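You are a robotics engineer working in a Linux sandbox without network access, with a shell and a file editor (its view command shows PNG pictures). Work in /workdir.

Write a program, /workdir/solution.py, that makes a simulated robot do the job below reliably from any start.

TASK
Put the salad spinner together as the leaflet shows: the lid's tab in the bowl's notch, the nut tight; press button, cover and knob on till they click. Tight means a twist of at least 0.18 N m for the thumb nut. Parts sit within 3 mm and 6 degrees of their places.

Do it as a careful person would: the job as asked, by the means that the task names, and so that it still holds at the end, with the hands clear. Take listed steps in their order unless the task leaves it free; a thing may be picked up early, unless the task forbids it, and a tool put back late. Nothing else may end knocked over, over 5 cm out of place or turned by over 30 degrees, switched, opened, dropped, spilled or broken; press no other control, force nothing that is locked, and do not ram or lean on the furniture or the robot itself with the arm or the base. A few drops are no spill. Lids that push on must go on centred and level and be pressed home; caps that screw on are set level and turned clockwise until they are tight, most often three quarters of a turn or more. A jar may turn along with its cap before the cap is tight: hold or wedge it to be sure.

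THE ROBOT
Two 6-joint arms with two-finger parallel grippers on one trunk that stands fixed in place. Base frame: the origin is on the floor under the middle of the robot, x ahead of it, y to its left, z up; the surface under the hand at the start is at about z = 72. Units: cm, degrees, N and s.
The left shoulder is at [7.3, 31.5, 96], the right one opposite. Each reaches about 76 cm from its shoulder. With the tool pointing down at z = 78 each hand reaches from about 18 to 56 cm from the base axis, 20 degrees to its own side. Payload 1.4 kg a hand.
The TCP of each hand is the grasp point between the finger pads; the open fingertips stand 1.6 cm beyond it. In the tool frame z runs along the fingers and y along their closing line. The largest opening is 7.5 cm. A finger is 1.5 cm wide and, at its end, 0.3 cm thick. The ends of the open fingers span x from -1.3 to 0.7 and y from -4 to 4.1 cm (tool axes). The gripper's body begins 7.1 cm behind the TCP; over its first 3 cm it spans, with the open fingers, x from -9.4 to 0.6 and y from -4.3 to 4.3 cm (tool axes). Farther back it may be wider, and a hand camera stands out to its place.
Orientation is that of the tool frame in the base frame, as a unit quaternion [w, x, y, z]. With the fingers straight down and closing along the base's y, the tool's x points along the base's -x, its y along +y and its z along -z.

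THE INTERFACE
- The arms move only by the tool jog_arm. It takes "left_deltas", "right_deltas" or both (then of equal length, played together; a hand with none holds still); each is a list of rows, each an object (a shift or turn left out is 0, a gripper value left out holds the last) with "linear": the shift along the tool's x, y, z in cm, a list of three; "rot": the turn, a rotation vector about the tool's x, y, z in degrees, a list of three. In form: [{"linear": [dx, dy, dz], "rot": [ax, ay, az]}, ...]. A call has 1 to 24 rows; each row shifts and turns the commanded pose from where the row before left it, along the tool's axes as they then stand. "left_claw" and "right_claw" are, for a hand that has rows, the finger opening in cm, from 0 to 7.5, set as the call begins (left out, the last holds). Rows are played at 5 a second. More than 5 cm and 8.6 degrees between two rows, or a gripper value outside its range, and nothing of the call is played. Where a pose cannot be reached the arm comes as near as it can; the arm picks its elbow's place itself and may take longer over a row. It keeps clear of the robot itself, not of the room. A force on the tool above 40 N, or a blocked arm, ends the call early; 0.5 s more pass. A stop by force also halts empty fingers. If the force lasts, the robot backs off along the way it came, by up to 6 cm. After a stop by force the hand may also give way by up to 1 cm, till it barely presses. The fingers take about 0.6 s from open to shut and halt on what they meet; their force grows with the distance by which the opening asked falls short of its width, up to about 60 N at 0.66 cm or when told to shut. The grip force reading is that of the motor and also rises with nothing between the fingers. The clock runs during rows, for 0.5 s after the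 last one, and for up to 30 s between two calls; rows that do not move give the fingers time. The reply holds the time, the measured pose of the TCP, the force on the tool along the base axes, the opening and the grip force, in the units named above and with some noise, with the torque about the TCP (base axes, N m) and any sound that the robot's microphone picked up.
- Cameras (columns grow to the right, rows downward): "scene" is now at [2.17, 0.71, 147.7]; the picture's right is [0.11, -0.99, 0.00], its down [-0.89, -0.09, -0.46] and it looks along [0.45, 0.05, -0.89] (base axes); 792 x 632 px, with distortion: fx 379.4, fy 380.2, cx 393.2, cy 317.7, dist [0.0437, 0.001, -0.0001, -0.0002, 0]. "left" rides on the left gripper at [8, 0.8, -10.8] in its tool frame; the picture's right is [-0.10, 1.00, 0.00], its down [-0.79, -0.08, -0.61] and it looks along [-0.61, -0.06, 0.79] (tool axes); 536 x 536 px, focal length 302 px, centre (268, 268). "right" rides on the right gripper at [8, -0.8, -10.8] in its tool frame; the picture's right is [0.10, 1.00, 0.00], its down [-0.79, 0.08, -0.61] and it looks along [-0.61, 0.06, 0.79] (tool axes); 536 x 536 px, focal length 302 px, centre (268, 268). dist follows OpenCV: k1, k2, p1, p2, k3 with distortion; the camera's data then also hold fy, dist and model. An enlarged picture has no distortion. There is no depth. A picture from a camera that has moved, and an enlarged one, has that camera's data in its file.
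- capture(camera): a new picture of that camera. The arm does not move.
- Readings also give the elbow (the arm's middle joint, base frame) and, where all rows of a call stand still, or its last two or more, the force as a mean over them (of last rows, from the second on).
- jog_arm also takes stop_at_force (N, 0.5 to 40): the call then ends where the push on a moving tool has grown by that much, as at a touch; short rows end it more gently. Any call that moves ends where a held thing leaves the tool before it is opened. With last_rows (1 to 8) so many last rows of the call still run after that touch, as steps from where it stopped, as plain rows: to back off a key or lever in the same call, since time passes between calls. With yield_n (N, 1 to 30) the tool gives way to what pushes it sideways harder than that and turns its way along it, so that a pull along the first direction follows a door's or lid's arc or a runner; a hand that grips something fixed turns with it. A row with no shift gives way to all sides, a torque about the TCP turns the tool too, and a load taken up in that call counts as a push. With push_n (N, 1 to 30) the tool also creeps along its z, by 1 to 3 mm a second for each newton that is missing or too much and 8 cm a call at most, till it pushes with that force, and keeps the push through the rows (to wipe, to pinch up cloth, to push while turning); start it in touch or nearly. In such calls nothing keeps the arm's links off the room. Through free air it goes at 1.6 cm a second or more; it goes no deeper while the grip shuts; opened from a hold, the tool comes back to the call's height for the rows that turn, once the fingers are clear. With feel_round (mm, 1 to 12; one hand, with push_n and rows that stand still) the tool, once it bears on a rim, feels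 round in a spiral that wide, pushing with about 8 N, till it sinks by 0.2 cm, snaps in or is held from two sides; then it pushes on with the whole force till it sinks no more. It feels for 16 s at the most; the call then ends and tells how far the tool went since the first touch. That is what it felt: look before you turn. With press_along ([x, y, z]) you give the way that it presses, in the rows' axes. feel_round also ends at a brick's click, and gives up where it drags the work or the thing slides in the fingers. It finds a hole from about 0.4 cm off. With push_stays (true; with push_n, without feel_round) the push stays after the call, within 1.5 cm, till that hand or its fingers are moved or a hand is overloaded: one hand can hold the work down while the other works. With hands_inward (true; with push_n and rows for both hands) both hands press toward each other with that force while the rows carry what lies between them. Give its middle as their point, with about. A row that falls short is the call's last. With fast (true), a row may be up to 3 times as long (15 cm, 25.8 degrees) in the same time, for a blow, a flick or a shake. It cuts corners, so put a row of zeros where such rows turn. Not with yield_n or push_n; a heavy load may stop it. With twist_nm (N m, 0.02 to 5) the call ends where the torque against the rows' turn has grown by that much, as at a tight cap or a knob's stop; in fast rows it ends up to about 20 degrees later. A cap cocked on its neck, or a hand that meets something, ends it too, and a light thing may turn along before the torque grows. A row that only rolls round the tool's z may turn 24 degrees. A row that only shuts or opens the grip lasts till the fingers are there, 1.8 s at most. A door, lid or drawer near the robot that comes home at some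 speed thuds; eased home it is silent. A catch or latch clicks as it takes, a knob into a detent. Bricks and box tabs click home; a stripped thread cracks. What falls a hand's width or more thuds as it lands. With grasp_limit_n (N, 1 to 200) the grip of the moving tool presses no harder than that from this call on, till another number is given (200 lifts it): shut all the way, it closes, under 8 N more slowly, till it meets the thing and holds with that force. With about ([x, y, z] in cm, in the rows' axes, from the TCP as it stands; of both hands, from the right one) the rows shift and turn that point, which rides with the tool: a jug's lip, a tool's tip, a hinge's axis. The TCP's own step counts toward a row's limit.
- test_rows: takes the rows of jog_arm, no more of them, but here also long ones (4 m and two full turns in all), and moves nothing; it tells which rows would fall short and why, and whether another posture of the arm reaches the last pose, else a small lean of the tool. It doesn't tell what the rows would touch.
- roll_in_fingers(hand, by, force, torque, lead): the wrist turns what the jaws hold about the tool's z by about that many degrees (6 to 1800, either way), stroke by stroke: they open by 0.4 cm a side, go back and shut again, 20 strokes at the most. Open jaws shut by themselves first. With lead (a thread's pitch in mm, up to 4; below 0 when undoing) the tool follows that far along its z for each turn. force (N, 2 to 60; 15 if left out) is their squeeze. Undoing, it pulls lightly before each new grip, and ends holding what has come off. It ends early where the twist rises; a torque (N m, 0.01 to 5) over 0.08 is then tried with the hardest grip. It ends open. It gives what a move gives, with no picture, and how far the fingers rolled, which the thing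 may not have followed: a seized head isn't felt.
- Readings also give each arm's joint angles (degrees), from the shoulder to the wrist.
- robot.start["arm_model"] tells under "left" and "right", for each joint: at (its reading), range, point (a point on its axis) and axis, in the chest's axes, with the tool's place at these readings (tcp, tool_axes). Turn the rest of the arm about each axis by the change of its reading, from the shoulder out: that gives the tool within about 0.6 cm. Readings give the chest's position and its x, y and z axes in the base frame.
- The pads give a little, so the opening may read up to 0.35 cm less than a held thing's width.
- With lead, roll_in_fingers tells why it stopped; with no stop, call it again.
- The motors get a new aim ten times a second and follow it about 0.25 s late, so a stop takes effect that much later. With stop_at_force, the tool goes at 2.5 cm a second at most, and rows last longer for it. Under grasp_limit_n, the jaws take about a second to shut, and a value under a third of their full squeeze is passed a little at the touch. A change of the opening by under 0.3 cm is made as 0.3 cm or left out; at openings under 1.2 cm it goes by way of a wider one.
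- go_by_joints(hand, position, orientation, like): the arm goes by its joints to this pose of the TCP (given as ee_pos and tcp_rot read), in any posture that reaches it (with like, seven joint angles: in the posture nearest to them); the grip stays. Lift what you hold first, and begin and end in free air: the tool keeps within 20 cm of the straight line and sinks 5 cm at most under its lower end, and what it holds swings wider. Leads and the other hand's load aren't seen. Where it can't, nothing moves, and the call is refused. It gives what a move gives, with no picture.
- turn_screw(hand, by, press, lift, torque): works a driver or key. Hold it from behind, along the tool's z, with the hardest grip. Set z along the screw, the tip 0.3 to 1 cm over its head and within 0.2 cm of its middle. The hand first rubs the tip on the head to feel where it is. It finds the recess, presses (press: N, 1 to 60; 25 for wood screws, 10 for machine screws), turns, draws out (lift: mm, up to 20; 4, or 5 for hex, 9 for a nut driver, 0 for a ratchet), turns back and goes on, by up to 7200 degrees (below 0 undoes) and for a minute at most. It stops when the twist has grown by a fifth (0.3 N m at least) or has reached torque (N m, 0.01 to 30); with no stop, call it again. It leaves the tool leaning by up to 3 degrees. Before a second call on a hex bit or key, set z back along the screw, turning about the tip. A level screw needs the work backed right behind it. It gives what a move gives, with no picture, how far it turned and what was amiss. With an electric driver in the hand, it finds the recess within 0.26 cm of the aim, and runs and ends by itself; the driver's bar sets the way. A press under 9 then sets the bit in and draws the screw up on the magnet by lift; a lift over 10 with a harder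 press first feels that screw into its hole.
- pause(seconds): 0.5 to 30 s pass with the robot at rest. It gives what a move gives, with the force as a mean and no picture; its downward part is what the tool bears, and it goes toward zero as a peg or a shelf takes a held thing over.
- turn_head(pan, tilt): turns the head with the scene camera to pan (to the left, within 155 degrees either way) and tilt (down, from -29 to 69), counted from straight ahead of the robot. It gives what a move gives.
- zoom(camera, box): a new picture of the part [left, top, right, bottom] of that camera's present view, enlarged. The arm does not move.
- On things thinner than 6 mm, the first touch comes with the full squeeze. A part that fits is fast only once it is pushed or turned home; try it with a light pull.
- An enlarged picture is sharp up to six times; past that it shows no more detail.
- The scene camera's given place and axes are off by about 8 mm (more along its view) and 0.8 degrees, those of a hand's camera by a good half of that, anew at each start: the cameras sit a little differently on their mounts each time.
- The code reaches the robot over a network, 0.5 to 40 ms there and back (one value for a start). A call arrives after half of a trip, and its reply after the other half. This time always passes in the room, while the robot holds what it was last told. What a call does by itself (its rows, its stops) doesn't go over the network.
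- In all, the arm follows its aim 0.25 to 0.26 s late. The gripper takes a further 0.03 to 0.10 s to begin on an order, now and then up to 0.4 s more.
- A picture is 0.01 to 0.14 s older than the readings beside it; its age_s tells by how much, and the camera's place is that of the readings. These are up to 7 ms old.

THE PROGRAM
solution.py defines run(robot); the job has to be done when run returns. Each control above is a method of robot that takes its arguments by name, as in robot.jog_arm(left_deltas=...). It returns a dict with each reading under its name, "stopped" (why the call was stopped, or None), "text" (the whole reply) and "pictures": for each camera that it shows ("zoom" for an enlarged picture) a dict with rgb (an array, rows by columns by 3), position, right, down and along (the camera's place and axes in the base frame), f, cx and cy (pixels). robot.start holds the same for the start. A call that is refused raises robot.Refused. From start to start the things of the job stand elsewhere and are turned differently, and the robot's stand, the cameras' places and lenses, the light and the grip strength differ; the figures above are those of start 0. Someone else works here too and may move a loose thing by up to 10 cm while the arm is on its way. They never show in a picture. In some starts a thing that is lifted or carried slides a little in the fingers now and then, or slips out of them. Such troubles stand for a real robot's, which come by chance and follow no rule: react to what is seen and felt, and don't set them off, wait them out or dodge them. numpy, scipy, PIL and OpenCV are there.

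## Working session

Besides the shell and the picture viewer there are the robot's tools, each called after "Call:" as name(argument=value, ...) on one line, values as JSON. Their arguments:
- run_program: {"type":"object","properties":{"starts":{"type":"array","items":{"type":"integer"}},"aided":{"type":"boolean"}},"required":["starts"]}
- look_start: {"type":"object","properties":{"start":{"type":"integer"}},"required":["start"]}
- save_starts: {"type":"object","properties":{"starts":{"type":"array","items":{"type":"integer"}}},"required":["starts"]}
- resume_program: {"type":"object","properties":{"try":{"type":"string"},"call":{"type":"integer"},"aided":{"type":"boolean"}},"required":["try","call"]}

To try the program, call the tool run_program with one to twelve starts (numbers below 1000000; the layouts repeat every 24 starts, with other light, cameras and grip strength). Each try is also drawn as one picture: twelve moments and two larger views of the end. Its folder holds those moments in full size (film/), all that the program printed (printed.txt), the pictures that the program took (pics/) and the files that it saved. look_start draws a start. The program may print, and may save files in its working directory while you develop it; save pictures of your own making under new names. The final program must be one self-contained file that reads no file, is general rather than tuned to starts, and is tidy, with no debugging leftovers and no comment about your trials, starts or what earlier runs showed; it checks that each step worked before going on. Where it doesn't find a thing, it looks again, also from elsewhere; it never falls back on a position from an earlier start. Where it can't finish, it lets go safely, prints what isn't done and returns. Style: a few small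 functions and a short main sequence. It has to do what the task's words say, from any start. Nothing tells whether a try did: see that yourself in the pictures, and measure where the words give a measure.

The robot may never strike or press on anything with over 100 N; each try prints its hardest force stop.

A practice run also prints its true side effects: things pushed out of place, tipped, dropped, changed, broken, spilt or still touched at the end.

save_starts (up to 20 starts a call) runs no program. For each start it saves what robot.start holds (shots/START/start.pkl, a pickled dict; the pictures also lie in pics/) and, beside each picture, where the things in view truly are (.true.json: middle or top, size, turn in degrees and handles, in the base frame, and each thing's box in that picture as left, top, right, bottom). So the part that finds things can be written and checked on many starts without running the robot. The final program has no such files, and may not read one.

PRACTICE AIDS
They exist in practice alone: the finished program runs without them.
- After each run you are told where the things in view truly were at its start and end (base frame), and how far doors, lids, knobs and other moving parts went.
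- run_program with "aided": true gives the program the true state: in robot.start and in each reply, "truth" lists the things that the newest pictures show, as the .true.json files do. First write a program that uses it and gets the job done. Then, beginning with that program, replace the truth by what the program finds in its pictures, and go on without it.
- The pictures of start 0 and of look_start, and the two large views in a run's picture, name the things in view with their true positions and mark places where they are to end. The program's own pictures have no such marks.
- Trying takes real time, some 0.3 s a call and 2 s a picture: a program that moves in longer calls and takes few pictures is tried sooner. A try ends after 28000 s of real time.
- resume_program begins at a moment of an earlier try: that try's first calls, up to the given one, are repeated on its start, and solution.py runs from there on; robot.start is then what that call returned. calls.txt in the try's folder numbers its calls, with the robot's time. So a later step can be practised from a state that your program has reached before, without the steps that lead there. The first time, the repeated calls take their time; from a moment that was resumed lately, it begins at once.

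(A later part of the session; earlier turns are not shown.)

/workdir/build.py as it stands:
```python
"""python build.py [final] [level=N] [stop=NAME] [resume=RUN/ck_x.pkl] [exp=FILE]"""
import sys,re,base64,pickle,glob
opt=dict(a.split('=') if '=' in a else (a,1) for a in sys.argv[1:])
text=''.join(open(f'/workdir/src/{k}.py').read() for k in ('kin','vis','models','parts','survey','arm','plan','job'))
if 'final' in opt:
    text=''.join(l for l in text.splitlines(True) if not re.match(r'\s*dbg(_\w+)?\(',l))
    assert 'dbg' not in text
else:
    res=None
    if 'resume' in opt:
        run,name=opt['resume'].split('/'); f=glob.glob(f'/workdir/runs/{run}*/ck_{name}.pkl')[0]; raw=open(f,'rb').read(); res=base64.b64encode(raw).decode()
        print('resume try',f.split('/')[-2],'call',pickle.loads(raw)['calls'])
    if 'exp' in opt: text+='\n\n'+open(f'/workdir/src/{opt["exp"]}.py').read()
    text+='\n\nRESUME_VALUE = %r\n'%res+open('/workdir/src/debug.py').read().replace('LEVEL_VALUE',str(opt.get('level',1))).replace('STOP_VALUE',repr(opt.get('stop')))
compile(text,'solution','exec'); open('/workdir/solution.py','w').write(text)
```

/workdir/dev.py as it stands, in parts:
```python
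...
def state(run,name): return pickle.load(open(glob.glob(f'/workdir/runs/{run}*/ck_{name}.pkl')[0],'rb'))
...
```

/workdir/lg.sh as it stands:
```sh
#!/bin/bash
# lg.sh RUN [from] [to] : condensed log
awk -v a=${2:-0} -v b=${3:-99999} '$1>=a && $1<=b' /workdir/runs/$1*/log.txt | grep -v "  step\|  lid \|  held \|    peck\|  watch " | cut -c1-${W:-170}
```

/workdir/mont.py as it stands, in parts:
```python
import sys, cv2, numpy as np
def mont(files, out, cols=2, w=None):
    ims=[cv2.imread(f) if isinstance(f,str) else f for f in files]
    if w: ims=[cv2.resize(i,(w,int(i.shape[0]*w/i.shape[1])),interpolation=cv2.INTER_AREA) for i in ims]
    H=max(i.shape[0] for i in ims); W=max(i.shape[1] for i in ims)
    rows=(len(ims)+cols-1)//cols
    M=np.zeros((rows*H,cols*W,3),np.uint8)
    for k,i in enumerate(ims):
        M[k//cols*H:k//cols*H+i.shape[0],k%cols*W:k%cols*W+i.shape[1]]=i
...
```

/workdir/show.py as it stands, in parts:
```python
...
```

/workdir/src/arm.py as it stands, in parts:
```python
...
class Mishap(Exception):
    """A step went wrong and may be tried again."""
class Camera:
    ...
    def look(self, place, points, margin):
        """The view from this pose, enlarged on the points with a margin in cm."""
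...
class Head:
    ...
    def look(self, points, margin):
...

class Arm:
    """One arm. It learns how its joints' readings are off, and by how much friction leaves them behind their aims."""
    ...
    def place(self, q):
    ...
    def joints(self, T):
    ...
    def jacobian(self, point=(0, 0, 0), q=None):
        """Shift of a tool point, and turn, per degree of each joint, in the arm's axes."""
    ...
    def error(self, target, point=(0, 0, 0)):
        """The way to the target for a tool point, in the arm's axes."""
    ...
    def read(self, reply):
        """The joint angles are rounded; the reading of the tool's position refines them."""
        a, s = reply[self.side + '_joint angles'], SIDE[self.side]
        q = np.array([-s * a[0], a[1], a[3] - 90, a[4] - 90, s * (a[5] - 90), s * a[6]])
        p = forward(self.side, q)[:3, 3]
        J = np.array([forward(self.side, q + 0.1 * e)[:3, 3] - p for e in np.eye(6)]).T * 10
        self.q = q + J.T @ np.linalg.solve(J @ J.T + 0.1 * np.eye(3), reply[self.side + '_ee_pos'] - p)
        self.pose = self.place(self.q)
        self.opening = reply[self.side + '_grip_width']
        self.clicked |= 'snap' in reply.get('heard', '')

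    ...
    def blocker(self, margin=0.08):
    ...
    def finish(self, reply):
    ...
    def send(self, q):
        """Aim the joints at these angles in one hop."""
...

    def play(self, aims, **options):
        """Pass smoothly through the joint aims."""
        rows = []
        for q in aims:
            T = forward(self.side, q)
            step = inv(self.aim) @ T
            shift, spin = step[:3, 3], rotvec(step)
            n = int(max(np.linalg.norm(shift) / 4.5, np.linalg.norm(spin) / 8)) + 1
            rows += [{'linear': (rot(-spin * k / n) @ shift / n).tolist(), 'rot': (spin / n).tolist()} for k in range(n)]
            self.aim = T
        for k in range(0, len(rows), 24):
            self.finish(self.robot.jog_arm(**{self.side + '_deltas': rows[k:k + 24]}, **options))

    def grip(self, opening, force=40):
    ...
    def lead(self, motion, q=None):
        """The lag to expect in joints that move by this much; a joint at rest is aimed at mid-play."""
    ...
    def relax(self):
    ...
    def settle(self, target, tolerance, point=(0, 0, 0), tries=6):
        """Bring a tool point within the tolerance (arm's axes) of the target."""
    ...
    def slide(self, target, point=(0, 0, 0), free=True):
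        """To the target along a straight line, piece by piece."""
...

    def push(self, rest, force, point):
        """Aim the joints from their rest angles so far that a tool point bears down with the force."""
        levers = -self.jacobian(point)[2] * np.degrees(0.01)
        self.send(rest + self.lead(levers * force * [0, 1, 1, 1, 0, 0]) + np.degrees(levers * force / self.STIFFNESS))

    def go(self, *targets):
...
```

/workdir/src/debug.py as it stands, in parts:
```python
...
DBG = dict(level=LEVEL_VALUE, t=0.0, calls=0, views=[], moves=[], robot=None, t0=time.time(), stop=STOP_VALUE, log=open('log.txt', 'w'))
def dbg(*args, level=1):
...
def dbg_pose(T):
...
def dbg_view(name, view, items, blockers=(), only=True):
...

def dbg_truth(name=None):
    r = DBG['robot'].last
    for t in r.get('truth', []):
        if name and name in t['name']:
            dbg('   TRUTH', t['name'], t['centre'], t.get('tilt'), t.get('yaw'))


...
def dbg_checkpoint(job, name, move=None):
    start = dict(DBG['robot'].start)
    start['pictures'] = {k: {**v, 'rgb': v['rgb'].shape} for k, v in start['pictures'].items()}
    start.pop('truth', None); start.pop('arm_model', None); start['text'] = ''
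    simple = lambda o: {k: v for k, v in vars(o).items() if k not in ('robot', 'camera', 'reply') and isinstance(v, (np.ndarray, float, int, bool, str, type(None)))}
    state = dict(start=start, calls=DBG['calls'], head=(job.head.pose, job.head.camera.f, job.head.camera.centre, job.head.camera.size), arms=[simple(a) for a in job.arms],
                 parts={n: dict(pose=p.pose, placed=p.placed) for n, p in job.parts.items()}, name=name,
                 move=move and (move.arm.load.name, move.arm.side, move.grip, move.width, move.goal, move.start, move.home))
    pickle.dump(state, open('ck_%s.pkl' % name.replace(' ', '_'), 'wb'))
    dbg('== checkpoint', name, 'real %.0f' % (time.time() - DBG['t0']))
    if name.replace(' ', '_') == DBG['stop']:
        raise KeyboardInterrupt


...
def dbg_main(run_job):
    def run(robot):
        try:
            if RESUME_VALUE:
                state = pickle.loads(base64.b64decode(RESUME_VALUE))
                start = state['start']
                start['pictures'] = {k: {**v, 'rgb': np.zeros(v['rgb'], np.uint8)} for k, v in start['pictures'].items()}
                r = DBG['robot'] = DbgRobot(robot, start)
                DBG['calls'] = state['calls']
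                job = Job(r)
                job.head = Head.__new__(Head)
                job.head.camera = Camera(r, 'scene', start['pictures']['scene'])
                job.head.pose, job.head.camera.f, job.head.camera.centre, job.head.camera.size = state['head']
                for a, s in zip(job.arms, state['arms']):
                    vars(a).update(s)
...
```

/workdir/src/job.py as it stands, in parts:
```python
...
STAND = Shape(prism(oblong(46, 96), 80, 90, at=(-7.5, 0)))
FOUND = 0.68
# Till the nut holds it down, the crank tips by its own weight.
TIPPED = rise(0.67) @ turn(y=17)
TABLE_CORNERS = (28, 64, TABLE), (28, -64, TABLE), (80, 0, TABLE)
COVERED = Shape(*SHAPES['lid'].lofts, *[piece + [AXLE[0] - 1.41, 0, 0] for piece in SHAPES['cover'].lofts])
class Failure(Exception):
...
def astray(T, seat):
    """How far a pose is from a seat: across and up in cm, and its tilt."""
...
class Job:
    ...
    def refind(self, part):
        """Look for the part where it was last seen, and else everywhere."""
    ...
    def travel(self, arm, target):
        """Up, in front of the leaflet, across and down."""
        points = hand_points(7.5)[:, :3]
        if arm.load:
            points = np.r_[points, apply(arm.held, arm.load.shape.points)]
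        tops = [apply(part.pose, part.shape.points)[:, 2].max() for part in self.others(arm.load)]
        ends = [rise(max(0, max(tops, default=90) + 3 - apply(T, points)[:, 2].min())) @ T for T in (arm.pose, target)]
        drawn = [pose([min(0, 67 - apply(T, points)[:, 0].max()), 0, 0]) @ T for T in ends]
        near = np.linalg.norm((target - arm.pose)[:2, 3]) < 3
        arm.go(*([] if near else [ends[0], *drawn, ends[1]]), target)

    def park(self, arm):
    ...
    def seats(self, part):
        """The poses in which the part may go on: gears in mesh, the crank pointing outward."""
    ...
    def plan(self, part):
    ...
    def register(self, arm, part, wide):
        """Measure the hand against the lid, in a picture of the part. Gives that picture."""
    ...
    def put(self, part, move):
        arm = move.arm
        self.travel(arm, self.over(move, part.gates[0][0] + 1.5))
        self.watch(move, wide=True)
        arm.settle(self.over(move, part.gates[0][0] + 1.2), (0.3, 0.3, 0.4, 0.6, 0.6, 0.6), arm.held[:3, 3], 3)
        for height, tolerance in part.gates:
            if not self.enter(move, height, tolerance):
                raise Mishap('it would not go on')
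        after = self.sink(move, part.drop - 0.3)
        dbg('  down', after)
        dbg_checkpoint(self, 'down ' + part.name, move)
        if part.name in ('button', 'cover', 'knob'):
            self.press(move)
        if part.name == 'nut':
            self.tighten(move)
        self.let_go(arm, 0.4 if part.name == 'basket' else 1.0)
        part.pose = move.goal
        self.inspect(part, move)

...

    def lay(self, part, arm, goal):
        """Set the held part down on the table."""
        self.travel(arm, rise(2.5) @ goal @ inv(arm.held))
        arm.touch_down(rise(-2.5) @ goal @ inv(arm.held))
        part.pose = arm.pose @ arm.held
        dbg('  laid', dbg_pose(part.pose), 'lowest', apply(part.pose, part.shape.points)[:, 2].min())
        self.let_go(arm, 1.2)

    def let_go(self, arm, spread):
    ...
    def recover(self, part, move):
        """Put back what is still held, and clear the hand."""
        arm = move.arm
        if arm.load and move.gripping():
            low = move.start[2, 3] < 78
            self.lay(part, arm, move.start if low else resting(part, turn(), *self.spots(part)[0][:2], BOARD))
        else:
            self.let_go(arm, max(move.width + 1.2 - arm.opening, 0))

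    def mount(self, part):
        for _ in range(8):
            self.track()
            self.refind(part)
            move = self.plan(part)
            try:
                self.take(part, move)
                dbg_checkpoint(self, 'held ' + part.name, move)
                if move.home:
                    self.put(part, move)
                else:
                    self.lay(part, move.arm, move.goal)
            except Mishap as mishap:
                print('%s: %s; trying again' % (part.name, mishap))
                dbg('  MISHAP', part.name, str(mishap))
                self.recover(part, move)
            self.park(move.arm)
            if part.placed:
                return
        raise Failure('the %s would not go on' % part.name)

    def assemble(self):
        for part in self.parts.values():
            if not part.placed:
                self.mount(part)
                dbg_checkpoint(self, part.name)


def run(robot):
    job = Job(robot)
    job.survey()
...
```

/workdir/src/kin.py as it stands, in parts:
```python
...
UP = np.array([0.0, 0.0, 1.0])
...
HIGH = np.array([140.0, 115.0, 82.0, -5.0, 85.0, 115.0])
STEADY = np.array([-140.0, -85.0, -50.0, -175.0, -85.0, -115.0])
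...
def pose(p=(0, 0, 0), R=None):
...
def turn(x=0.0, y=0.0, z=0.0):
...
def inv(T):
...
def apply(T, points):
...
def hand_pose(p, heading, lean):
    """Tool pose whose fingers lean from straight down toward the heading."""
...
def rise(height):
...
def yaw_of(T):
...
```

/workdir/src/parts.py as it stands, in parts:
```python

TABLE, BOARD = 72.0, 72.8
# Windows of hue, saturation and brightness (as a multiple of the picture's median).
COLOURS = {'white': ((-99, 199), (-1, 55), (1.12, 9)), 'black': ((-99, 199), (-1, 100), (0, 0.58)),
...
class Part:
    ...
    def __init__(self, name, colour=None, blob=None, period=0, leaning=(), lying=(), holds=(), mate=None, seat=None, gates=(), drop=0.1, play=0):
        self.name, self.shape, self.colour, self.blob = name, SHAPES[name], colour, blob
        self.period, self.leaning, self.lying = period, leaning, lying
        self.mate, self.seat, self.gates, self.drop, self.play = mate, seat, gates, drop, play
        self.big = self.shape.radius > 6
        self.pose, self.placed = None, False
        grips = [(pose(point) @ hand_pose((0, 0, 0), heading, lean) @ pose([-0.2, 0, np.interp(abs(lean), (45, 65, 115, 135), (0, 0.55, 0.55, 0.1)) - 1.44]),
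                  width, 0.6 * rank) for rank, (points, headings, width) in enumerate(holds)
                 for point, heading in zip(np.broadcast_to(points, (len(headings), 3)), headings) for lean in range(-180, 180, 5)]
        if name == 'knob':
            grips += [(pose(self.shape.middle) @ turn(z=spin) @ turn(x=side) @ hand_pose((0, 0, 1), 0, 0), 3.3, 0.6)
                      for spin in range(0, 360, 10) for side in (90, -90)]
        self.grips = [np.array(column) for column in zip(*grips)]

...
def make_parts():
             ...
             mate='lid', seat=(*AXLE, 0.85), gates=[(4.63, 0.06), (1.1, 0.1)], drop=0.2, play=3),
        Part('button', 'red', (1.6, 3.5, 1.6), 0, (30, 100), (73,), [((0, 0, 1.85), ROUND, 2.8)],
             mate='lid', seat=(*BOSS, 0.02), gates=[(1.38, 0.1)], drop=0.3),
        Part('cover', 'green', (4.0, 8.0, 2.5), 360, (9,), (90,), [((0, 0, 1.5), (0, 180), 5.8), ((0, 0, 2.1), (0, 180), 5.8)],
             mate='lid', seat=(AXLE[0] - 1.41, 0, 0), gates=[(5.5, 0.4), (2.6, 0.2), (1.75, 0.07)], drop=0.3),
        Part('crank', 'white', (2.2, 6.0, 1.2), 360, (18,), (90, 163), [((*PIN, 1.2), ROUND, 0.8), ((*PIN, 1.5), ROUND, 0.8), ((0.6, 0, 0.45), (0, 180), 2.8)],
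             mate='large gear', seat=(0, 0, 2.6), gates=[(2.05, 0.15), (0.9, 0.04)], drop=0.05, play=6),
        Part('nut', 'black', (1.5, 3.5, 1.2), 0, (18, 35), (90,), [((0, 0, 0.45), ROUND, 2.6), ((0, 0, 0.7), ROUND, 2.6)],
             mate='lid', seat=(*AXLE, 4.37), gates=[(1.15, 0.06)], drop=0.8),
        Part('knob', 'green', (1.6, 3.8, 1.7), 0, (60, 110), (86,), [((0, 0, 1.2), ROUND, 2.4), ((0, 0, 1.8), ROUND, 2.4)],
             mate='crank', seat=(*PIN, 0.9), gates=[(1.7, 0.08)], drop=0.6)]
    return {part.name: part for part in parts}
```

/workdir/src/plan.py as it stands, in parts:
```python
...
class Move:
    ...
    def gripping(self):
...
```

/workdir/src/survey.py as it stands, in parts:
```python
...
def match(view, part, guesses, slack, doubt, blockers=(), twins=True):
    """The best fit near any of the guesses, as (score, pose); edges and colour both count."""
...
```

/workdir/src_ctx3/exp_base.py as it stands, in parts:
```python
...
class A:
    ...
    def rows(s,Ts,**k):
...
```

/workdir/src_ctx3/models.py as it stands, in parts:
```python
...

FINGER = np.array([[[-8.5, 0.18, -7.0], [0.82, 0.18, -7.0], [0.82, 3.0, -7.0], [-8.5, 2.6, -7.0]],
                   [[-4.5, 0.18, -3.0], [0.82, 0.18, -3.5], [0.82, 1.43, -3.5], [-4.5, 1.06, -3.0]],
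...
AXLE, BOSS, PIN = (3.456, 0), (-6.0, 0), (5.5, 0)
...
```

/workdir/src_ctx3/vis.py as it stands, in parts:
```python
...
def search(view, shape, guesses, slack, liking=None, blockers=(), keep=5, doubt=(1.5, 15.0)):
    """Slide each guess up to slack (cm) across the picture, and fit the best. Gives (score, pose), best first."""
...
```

```bash
cd /workdir && cat runs/039*/log.txt | sed 's/| b nut//; s/|  bowl//; s/\[5[0-9.]*, [-0-9.]*, [0-9.]*\] t[0-9]*//g' | cut -c1-130
```

```text
 794 1008 STROKE 0 17 0.80 [-0.02  0.03  0.02]  | k arm  y-158.0   y-19.0   y-100.0
 799 1013     2.38 [0.23 0.37] M -0.06 None  y-158.0   y-18.0   y-100.0
 800 1014     2.38 [ 0.14 -1.68] M 0.07 None  y-159.0   y-31.0   y-100.0
 801 1015     2.38 [ 0.16 -2.1 ] M 0.04 None  y-160.0   y-46.0   y-100.0
 802 1016     2.38 [ 0.18 -1.8 ] M 0.07 None  y-160.0   y-61.0   y-100.0
 803 1017     2.38 [ 0.16 -2.25] M 0.05 None  y-160.0   y-76.0   y-100.0
 804 1018     2.38 [ 0.26 -2.12] M 0.01 None  y-160.0   y-91.0   y-100.0
 805 1018     2.38 [ 0.21 -2.21] M 0.06 None  y-160.0   y-106.0   y-100.0
 806 1019     2.38 [ 0.17 -2.05] M 0.06 None  y-160.0   y-121.0   y-100.0
 807 1020     2.39 [ 0.12 -1.9 ] M 0.09 None  y-160.0   y-136.0   y-100.0
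 812 1028 STROKE 1 17 0.82 [ 0.02 -0.11 -0.04]  | k arm  y-159.0   y-137.0   y-100.0
 815 1032     2.48 [0.45 0.1 ] M 0.01 None  y-159.0   y-138.0   y-100.0
 816 1032     2.48 [ 0.58 -1.46] M 0.10 None  y-159.0   y-151.0   y-100.0
 817 1033     2.48 [ 0.6  -1.69] M 0.02 None  y-159.0   y-166.0   y-100.0
 818 1034     2.48 [ 0.61 -2.24] M 0.07 None  y-159.0   y179.0   y-100.0
 819 1035     2.48 [ 0.59 -2.36] M 0.09 None  y-159.0   y164.0   y-100.0
 820 1036     2.48 [ 0.68 -2.19] M 0.09 None  y-159.0   y149.0   y-100.0
 822 1038 == checkpoint later real 46
 825 1040 STROKE 2 5 0.83 [ 0.04 -0.06  0.01]  | k arm  y-159.0   y148.0   y-100.0
 828 1044     2.48 [ 0.53 -0.03] M -0.13 None  y-159.0   y148.0   y-100.0
 829 1045     2.48 [ 0.41 -1.06] M 0.19 None  y-159.0   y146.0   y-100.0
 830 1046     2.48 [ 0.41 -1.07] M 0.17 None  y-160.0   y142.0   y-100.0
 831 1047     2.48 [ 0.41 -1.24] M 0.15 None  y-160.0   y138.0   y-100.0
 832 1047     2.48 [ 0.4  -1.23] M 0.24 None  y-160.0   y135.0   y-100.0
 833 1048     2.48 [ 0.5  -1.63] M 0.29 None  y-161.0   y131.0   y-100.0
 834 1049     2.48 [ 0.37 -1.92] M 0.32 None  y-161.0   y129.0   y-100.0
 835 1050     2.44 [ 0.4  -1.57] M 0.25 None  y-161.0   y129.0   y-100.0
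 836 1050     2.41 [ 0.56 -1.32] M 0.18 None  y-161.0   y128.0   y-100.0
 841 1056 STROKE 3 5 0.84 [-0.01  0.1  -0.  ]  | k arm  y-161.0   y128.0   y-100.0
 846 1061     2.39 [ 0.33 -1.06] M 0.28 None  y-162.0   y128.0   y-100.0
 847 1062     2.39 [ 0.23 -1.87] M 0.39 None  y-162.0   y125.0   y-100.0
 848 1062     2.39 [ 0.26 -2.23] M 0.44 None  y-163.0   y122.0   y-100.0
 849 1063     2.39 [ 0.23 -2.65] M 0.54 None  y-164.0   y119.0   y-100.0
 850 1064     2.39 [ 0.17 -3.07] M 0.58 None  y-164.0   y115.0   y-100.0
 851 1065     2.40 [ 0.19 -3.36] M 0.65 None  y-165.0   y112.0   y-100.0
 852 1066     2.42 [ 0.35 -3.58] M 0.70 None  y-165.0   y111.0   y-100.0
 853 1066     2.45 [ 0.2  -3.66] M 0.69 None  y-165.0   y110.0   y-100.0
 854 1067     2.48 [ 0.41 -3.23] M 0.62 None  y-166.0   y109.0   y-101.0
 859 1072 STROKE 4 5 0.84 [-0.1  -0.03 -0.02]  | k arm  y-166.0   y109.0   y-101.0
 862 1076     2.44 [ 0.58 -0.2 ] M 0.20 None  y-166.0   y109.0   y-101.0
 863 1077     2.44 [ 0.44 -1.7 ] M 0.39 None  y-166.0   y109.0   y-101.0
 864 1078     2.43 [ 0.47 -1.78] M 0.38 None  y-166.0   y109.0   y-101.0
 865 1078     2.41 [ 0.45 -1.58] M 0.32 None  y-166.0   y109.0   y-101.0
 866 1079     2.39 [ 0.53 -1.68] M 0.35 None  y-166.0   y108.0   y-101.0
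 867 1080     2.39 [ 0.49 -2.24] M 0.46 None  y-167.0   y108.0   y-101.0
 868 1080     2.40 [ 0.5  -3.04] M 0.67 None  y-167.0   y108.0   y-101.0
 869 1081     2.42 [ 0.66 -3.65] M 0.69 None  y-167.0   y107.0   y-101.0
 870 1082     2.44 [ 0.52 -3.46] M 0.69 None  y-168.0   y106.0   y-101.0
 875 1087 STROKE 5 5 0.83 [-0.07 -0.06  0.01]  | k arm  y-168.0   y106.0   y-101.0
 880 1092     2.46 [0.71 0.17] M 0.00 None  y-168.0   y106.0   y-101.0
 881 1093     2.45 [ 0.6  -1.83] M 0.36 None  y-168.0   y106.0   y-101.0
 882 1094     2.44 [ 0.63 -1.78] M 0.37 None  y-168.0   y106.0   y-101.0
 883 1095     2.42 [ 0.66 -1.87] M 0.32 None  y-168.0   y105.0   y-101.0
 884 1096     2.40 [ 0.69 -1.73] M 0.30 None  y-169.0   y105.0   y-102.0
 885 1096     2.39 [ 0.64 -2.13] M 0.36 None  y-169.0   y105.0   y-102.0
 886 1097     2.39 [ 0.67 -2.78] M 0.51 None  y-169.0   y105.0   y-102.0
 887 1098     2.40 [ 0.66 -2.87] M 0.60 None  y-170.0   y104.0   y-102.0
 888 1099     2.42 [ 0.83 -3.77] M 0.71 None  y-170.0   y103.0   y-103.0
 893 1103 STROKE 6 5 0.82 [-0.11  0.01 -0.02]  | k arm  y-170.0   y103.0   y-103.0
 898 1108     2.48 [ 0.58 -1.  ] M 0.24 None  y-170.0   y103.0   y-103.0
 899 1109     2.48 [ 0.44 -1.95] M 0.36 None  y-170.0   y103.0   y-103.0
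 900 1110     2.45 [ 0.47 -1.86] M 0.36 None  y-171.0   y102.0   y-103.0
 901 1111     2.44 [ 0.49 -1.92] M 0.33 None  y-171.0   y102.0   y-103.0
 902 1112     2.42 [ 0.55 -1.96] M 0.35 None  y-171.0   y102.0   y-103.0
 903 1112     2.40 [ 0.5  -1.75] M 0.30 None  y-171.0   y102.0   y-103.0
 904 1113     2.39 [ 0.52 -2.11] M 0.36 None  y-171.0   y102.0   y-103.0
 905 1114     2.39 [ 0.67 -2.68] M 0.49 None  y-171.0   y102.0   y-103.0
 906 1115     2.40 [ 0.54 -3.48] M 0.69 None  y-171.0   y101.0   y-103.0
 909 1117  | k arm  y-172.0   y101.0   y-103.0
```

```bash
cd /workdir
python - <<'EOF'
s=open('src/arm.py').read()
s=s.replace('''    def play(self, aims, **options):''','''    def play(self, aims):''')
s=s.replace("self.finish(self.robot.jog_arm(**{self.side + '_deltas': rows[k:k + 24]}, **options))","self.finish(self.robot.jog_arm(**{self.side + '_deltas': rows[k:k + 24]}))")
s=s.replace("""        self.opening = reply[self.side + '_grip_width']
""","""        self.opening, self.torque = reply[self.side + '_grip_width'], reply[self.side + '_moment'][2]
""")
s=s.replace('''    def push(self, rest, force, point):
        """Aim the joints from their rest angles so far that a tool point bears down with the force."""
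        levers = -self.jacobian(point)[2] * np.degrees(0.01)
        self.send(rest + self.lead(levers * force * [0, 1, 1, 1, 0, 0]) + np.degrees(levers * force / self.STIFFNESS))
''','''    def push(self, q, force, point, moving=False):
        """Aim the joints so far past these angles that a tool point bears down with the force."""
        torques = -self.jacobian(point, q)[2] * np.degrees(0.01) * force
        self.send(q + self.lead(q - self.q if moving else torques * [0, 1, 1, 1, 0, 0]) + np.degrees(torques / self.STIFFNESS))

    def arc(self, centre):
        """The joint angles that take the leaning hand clockwise about its fingertips, 4 degrees apart, as far as it reaches."""
        path = self.joints(np.array([hand_pose(centre, heading, 45) @ pose(-TIP) for heading in range(120, -121, -4)]))
        return path[((path > STEADY + [0, 0, 0, 5, 10, 10]) & (path < HIGH - 10)).all(1)]

    def sweep(self, path):
        """Along a path of joint angles."""
        aims = [q + self.lead(motion, q) for q, motion in zip(path, np.diff(path, axis=0, prepend=[self.q]))]
        self.play(aims[:-1])
        self.send(aims[-1])
''')
open('src/arm.py','w').write(s)

s=open('src/models.py').read()
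s=s.replace('''FINGER = np.array(''','''TIP = np.array([0.2, 0, 1.44])
FINGER = np.array(''')
open('src/models.py','w').write(s)

s=open('src/parts.py').read()
s=s.replace("pose([-0.2, 0, np.interp(abs(lean), (45, 65, 115, 135), (0, 0.55, 0.55, 0.1)) - 1.44])","pose(UP * np.interp(abs(lean), (45, 65, 115, 135), (0, 0.55, 0.55, 0.1)) - TIP)")
s=s.replace("mate='lid', seat=(*AXLE, 4.37), gates=[(1.15, 0.06)], drop=0.8),","mate='lid', seat=(*AXLE, 4.37 + THREAD), gates=[(0.4, 0.06)], drop=0.05),")
s=s.replace("TABLE, BOARD = 72.0, 72.8\n","TABLE, BOARD, THREAD = 72.0, 72.8, 0.75\n")
s=s.replace("self.pose, self.placed = None, False","self.pose, self.placed, self.fast = None, False, False")
open('src/parts.py','w').write(s)

s=open('src/job.py').read()
s=s.replace('''        if part.name == 'nut':
            self.tighten(move)
        self.let_go(arm, 0.4''','''        part.fast = arm.clicked or part.name == 'nut'
        self.let_go(arm, 0.4''')
s=s.replace('''    def lay(self, part, arm, goal):''','''    def stroke(self, arm, nut):
        """Take a new grip on the nut and turn it, bearing down so that the bowl stays. Gives whether the twist stopped it."""
        path = arm.arc(apply(nut.pose, 0.85 * UP))
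        arm.sweep(path[:np.abs(path - arm.q)[:, 5].argmin() + 1:2][::-1])
        view = arm.look(apply(nut.pose, nut.shape.points), 1.5)
        score, T = search(view, nut.shape, [nut.pose], 1.0, None, [arm.blocker()], doubt=(0.3, 0.5))[0]
        dbg_view('nut: %.2f' % score, view, [(nut.shape, T)], [arm.blocker()])
        dbg('  stroke', len(path), score, (T - nut.pose)[:3, 3])
        if score > 0.5:
            nut.pose = pose(T[:3, 3])
        path, k = arm.arc(apply(nut.pose, 0.85 * UP)), 0
        arm.settle(arm.place(path[0]), (0.15, 0.08, 0.1, 3, 3, 3), TIP, 3)
        arm.grip(0, 200)
        if abs(arm.opening - 2.5) > 0.5:
            raise Mishap('the fingers missed it')
        while k < len(path) and not (k and arm.torque > TIGHT):
            arm.push(path[k], 12, TIP, moving=True)
            dbg('     turn', k, arm.opening, arm.error(arm.place(path[k]), TIP)[[2, 5]], 'M', arm.torque, level=1 if arm.torque > 0.16 or k + 3 >= len(path) else 2)
            k += 3 if arm.torque < 0.2 else 1
        dbg_truth('nut', 'bowl', 'crank arm')
        tight = arm.torque > TIGHT
        arm.relax()
        arm.grip(3.9)
        return tight

    def nut_down(self, arm, nut, crank):
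        """Whether the nut has come down on the crank, which may have turned along."""
        path = arm.arc(apply(nut.pose, 3.5 * UP))
        self.travel(arm, arm.place(path[len(path) // 2]))
        seat, hub = self.seats(nut)[0], self.parts['large gear'].pose @ pose(crank.seat)
        view = self.register(arm, nut, True)
        score, T = match(view, crank, [hub @ turn(z=a) for a in range(0, 360, 10)], 0.5, (0.2, 5), [(nut.shape, nut.pose), arm.blocker()])
        dbg('  crank', score, dbg_pose(T), astray(T, hub))
        dbg_view('crank: %.2f' % score, view, [(crank.shape, T)], [(nut.shape, nut.pose), arm.blocker()])
        crank.pose = hub @ turn(z=yaw_of(inv(hub) @ T))
        view = self.register(arm, nut, False)
        score, nut.pose = search(view, nut.shape, [seat @ rise(-THREAD)], 1.0, None, [arm.blocker()], doubt=(0.3, 0.5))[0]
        dbg('  nut', score, dbg_pose(inv(seat) @ nut.pose))
        dbg_view('nut: %.2f' % score, view, [(nut.shape, nut.pose)], [arm.blocker()])
        return score > 0.5 and (inv(seat) @ nut.pose)[2, 3] < 0.12 - THREAD

    def tighten(self):
        nut, crank = self.parts['nut'], self.parts['crank']
        arm = max(self.arms, key=lambda arm: len(arm.arc(nut.pose[:3, 3])))
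        for _ in range(6):
            try:
                arm.grip(3.9)
                if not self.nut_down(arm, nut, crank) or not nut.tight:
                    arm.slide(rise(-2.65) @ arm.pose, TIP)
                    nut.tight = any(self.stroke(arm, nut) for _ in range(35))
                else:
                    return self.park(arm)
            except Mishap as mishap:
                print('nut: %s; trying again' % mishap)
                self.let_go(arm, 1.4)
        raise Failure('the nut would not tighten')

    def lay(self, part, arm, goal):''')
s=s.replace('''        if arm.load and move.gripping():
            low''','''        if arm.load:
            part.fast = arm.clicked or part.name == 'nut' and np.all(astray(arm.pose @ arm.held, move.goal) < (0.4, 0.3, 10))
        if arm.load and move.gripping() and not part.fast:
            low''')
s=s.replace('''            self.refind(part)
            move = self.plan(part)
''','''            self.refind(part)
            if part.fast and astray(part.pose, self.seats(part)[0])[0] < 1:
                part.pose, part.placed = self.seat(part, part.pose), True
                return
            move = self.plan(part)
''')
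s=s.replace('''                dbg_checkpoint(self, part.name)
''','''                dbg_checkpoint(self, part.name)
            if part.name == 'nut' and not part.tight:
                self.tighten()
                dbg_checkpoint(self, 'tight')
''')
s=s.replace("FOUND = 0.68\n","FOUND = 0.68\n# The reading of the torque includes up to 0.2 N m of the joints' friction.\nTIGHT = 0.42\n")
open('src/job.py','w').write(s)
s=open('src/parts.py').read()
s=s.replace("self.pose, self.placed, self.fast = None, False, False","self.pose, self.placed, self.fast, self.tight = None, False, False, False")
open('src/parts.py','w').write(s)

s=open('src/debug.py').read()
s=s.replace('''def dbg_truth(name=None):
    r = DBG['robot'].last
    for t in r.get('truth', []):
        if name and name in t['name']:
            dbg('   TRUTH', t['name'], t['centre'], t.get('tilt'), t.get('yaw'))
''','''def dbg_truth(*names):
    found = ['%s %s t%s y%s' % (t['name'].split()[-1], t['centre'], t.get('tilt'), t.get('yaw')) for t in DBG['robot'].last.get('truth', []) if any(n in t['name'] for n in names)]
    if found:
        dbg('   TRUTH', ' | '.join(found))
''')
s=s.replace("dict(pose=p.pose, placed=p.placed)","dict(pose=p.pose, placed=p.placed, fast=p.fast, tight=p.tight)")
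s=s.replace("                start = state['start']\n","                start = state['start']\n")
open('src/debug.py','w').write(s)
EOF
python build.py resume=032/crank
```

```text
resume try 032_start1 call 582
```

Call:
resume_program(try="032_start1", call=582, aided=true)

```text
start 1: the program ran to its end; ended at 920 s after 247 calls; force stops 0; side effects: none; picture: runs/040_start1/film.png
truly, at the start (base frame, cm): spinner basket middle [55.0, -19.8, 76.5], turned -90.0 degrees; drive plate middle [61.4, -40.7, 75.2], turned 12.0 degrees; spinner lid middle [56.0, 27.3, 76.0], turned -91.0 degrees; bearing bush middle [40.0, 21.3, 73.5], turned 5.0 degrees; small gear middle [39.4, 28.9, 73.6], turned 3.0 degrees; large gear middle [37.4, 36.5, 74.6], turned 102.0 degrees; crank arm middle [38.7, -26.1, 74.1], turned 97.0 degrees; brake button middle [40.1, 47.1, 74.0], turned 83.0 degrees; gear cover middle [35.4, -2.0, 73.6], turned -58.0 degrees; thumb nut middle [36.6, -39.2, 73.5], turned 119.0 degrees; left drying board middle [51.8, 32.4, 72.4], turned -91.0 degrees; spinner bowl middle [55.0, 3.0, 76.9], turned -90.0 degrees; right drying board middle [50.6, -29.8, 72.4], turned -90.0 degrees
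truly, at the end (base frame, cm): spinner basket middle [55.7, 0.2, 76.6], turned -74.0 degrees; spinner lid middle [55.5, 0.3, 84.4], turned -109.0 degrees; large gear middle [54.6, -3.0, 84.8], turned 70.0 degrees; crank arm middle [53.6, -5.6, 86.7], turned -110.0 degrees; brake button middle [57.7, 5.9, 83.5], turned 1.0 degrees; gear cover middle [55.0, -1.7, 83.8], turned -109.0 degrees; thumb nut middle [54.6, -3.0, 87.8], turned 28.0 degrees; crank knob middle [63.6, 40.3, 74.0], turned -68.0 degrees; spinner bowl middle [55.7, 0.3, 76.9], turned -110.0 degrees; salad spinner leaflet middle [84.4, 7.7, 85.3], turned -91.0 degrees; right drying board middle [50.6, -29.8, 72.4], turned -90.0 degrees; left drying board middle [51.8, 32.4, 72.4], turned -91.0 degrees
nut: the fingers missed it; trying again
nut: the lid is out of sight; trying again
nut: the lid is out of sight; trying again
nut: the lid is out of sight; trying again
nut: the lid is out of sight; trying again
nut: the lid is out of sight; trying again
mble)(job)
    ~~~~~~~~~~~~~~~~~~~~~~~~~~~~~~~~~~~~~~~~~~~~~~~~~~~~~~~~~~~^^^^^
  File "solution.py", line 1551, in assemble
    self.tighten()
    ~~~~~~~~~~~~^^
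  File "solution.py", line 1474, in tighten
    raise Failure('the nut would not tighten')
<run_path>.Failure: the nut would not tighten

real time 285 s, cpu 14 s, calls 829
```

```bash
cd /workdir && W=190 ./lg.sh 040 600 | grep -v "^ *File\|^    " | sed 's/TRUTH//' | head -90; python show.py 040 620-900 4 400 16
```

```text
 601  669 == checkpoint held nut real 22
 606  676   align [ 0.03  0.07  0.25  0.19 -0.59  0.19]
 612  680   PECK nut 0.40 to [ 0.14  0.02 -0.03  0.03  0.28  0.4 ]
 617  684   down [ 0.14  0.01 -0.03 -0.08  0.35  0.41]
 617  684 == checkpoint down nut real 39
 622  688   INSPECT nut 0.83 (54.55 -0.50 87.34 t0.3 y44.5) [0.18 0.08 0.31] yaw -0.45
 622  688     nut [55.0, -0.5, 88.1] t0 y164.0
 624  694 == checkpoint nut real 46
 628  701   crank 0.75 (54.24 -0.68 86.25 t13.8 y-87.2) [ 0.17  0.5  13.79]
 629  701   nut 0.78 (-0.09 0.13 -0.02 t0.2 y-0.0)
 634  707   stroke 29 0.76 [ 0.01 -0.05  0.04]
 648  720      turn 27 2.40 [ 0.7  -1.27] M 0.06
 648  720     arm [55.0, -3.7, 86.7] t13 y-89.0 | nut [55.0, -0.8, 88.0] t0 y55.0 | bowl [55.1, 2.6, 76.9] t0 y-91.0
 653  728   stroke 29 0.77 [-0.02 -0.26 -0.04]
 667  741      turn 27 2.46 [ 1.04 -1.27] M 0.04
 667  741     arm [54.5, -3.8, 86.8] t6 y-99.0 | nut [54.9, -1.1, 88.0] t0 y-52.0 | bowl [55.1, 2.2, 76.9] t0 y-94.0
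 672  749   stroke 29 0.67 [-0.11 -0.34 -0.07]
 686  762      turn 27 2.49 [ 0.87 -1.01] M 0.06
 686  762     arm [54.2, -4.3, 86.8] t12 y-102.0 | nut [54.8, -1.5, 88.0] t0 y-161.0 | bowl [55.2, 1.9, 76.9] t0 y-97.0
 691  770   stroke 29 0.71 [-0.06 -0.4  -0.04]
 705  782      turn 27 2.39 [ 0.23 -1.7 ] M 0.06
 705  782     arm [54.2, -4.5, 86.8] t12 y-103.0 | nut [54.8, -1.7, 87.9] t0 y92.0 | bowl [55.3, 1.7, 76.9] t0 y-99.0
 710  790   stroke 30 0.79 [ 0.02 -0.21 -0.04]
 724  803      turn 27 2.48 [ 0.65 -1.34] M 0.05
 724  803     arm [54.2, -4.7, 86.7] t11 y-103.0 | nut [54.9, -1.9, 87.9] t0 y-14.0 | bowl [55.4, 1.5, 76.9] t0 y-100.0
 729  811   stroke 30 0.75 [-0.   -0.17 -0.04]
 741  822      turn 27 2.40 [ 0.34 -1.65] M 0.08
 741  822     arm [54.2, -4.7, 86.7] t11 y-102.0 | nut [54.9, -2.0, 87.9] t0 y-124.0 | bowl [55.4, 1.4, 76.9] t0 y-101.0
 746  830   stroke 30 0.74 [-0.03 -0.05 -0.04]
 760  843      turn 27 2.44 [ 0.6  -0.85] M 0.06
 760  843     arm [53.8, -5.2, 86.7] t10 y-107.0 | nut [54.7, -2.5, 87.8] t0 y130.0 | bowl [55.6, 0.8, 76.9] t0 y-106.0
 765  851   stroke 30 0.54 [-0.13  0.06 -0.13]
 778  863      turn 27 2.48 [ 0.36 -0.39] M 0.08
 778  863     arm [53.5, -5.5, 86.7] t9 y-111.0 | nut [54.5, -2.9, 87.8] t0 y21.0 | bowl [55.7, 0.3, 76.9] t0 y-110.0
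 783  870   stroke 30 0.41 [-0.14 -0.19 -0.54]
 829  920 Traceback (most recent call last):
16
```

View /workdir/v/a.png

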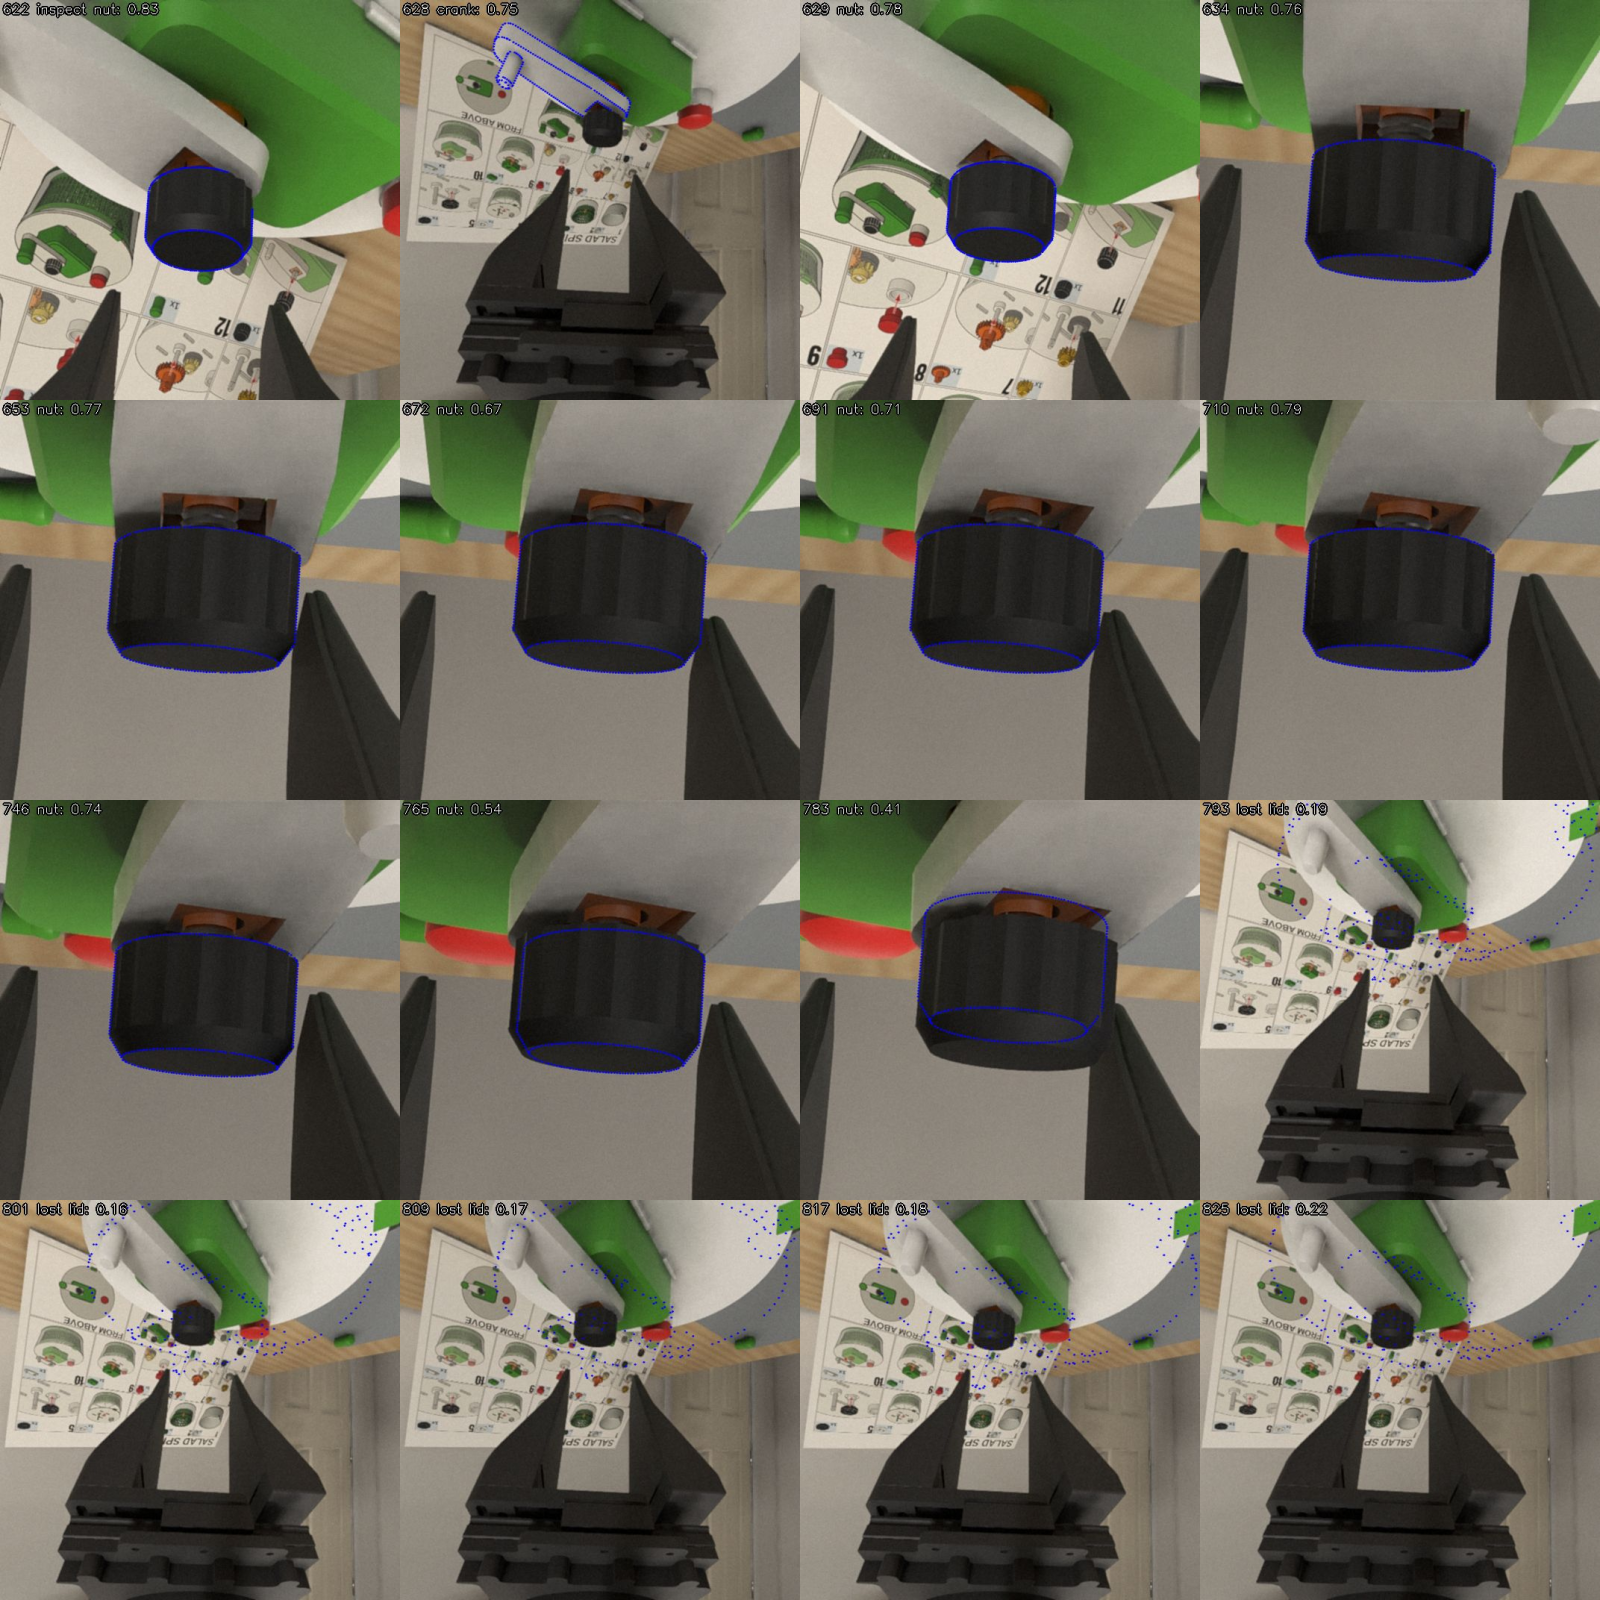

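```bash
cd /workdir && cat > src/exp_a.py <<'EOF'
def experiment(job):
    old = Arm.finish
    def finish(self, reply):
        old(self, reply)
        t = {x['name'].split()[-1]: x for x in reply.get('truth', [])}
        nut = job.parts['nut']
        if 'nut' in t and 'bowl' in t:
            dbg('   ', 'tip', apply(self.pose, TIP) - apply(nut.pose, 0.85 * UP), 'h %.0f' % np.degrees(np.arctan2(self.pose[1, 2], self.pose[0, 2])), self.opening, reply[self.side + '_ft_force'], t['nut']['centre'], t['bowl']['centre'][:2], t['bowl']['yaw'], t['bowl'].get('tilt'))
        if DBG['calls'] > 668: raise KeyboardInterrupt
    Arm.finish = finish
    job.tighten()
EOF
python build.py resume=040/nut exp=exp_a
```

```text
resume try 040_start1 call 624
```

Call:
resume_program(try="040_start1", call=624, aided=true)

```text
start 1: the program ran to its end; ended at 745 s after 45 calls; force stops 0; side effects: none; picture: runs/041_start1/film.png
truly, at the start (base frame, cm): spinner basket middle [55.0, -19.8, 76.5], turned -90.0 degrees; drive plate middle [61.4, -40.7, 75.2], turned 12.0 degrees; spinner lid middle [56.0, 27.3, 76.0], turned -91.0 degrees; bearing bush middle [40.0, 21.3, 73.5], turned 5.0 degrees; small gear middle [39.4, 28.9, 73.6], turned 3.0 degrees; large gear middle [37.4, 36.5, 74.6], turned 102.0 degrees; crank arm middle [38.7, -26.1, 74.1], turned 97.0 degrees; brake button middle [40.1, 47.1, 74.0], turned 83.0 degrees; gear cover middle [35.4, -2.0, 73.6], turned -58.0 degrees; thumb nut middle [36.6, -39.2, 73.5], turned 119.0 degrees; left drying board middle [51.8, 32.4, 72.4], turned -91.0 degrees; spinner bowl middle [55.0, 3.0, 76.9], turned -90.0 degrees; right drying board middle [50.6, -29.8, 72.4], turned -90.0 degrees
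truly, at the end (base frame, cm): spinner basket middle [55.5, 1.8, 76.6], turned 98.0 degrees; spinner lid middle [55.2, 1.9, 84.4], turned -99.0 degrees; large gear middle [54.8, -1.6, 84.8], turned -15.0 degrees; crank arm middle [52.1, -0.8, 86.8], turned 163.0 degrees; brake button middle [56.4, 7.7, 83.5], turned 11.0 degrees; gear cover middle [55.1, -0.2, 83.8], turned -99.0 degrees; thumb nut middle [54.8, -1.6, 88.0], turned 29.0 degrees; crank knob middle [63.6, 40.3, 74.0], turned -68.0 degrees; spinner bowl middle [55.4, 1.9, 76.9], turned -98.0 degrees; salad spinner leaflet middle [84.4, 7.7, 85.3], turned -91.0 degrees; right drying board middle [50.6, -29.8, 72.4], turned -90.0 degrees; left drying board middle [51.8, 32.4, 72.4], turned -91.0 degrees
stopped early
real time 89 s, cpu 4 s, calls 669
```

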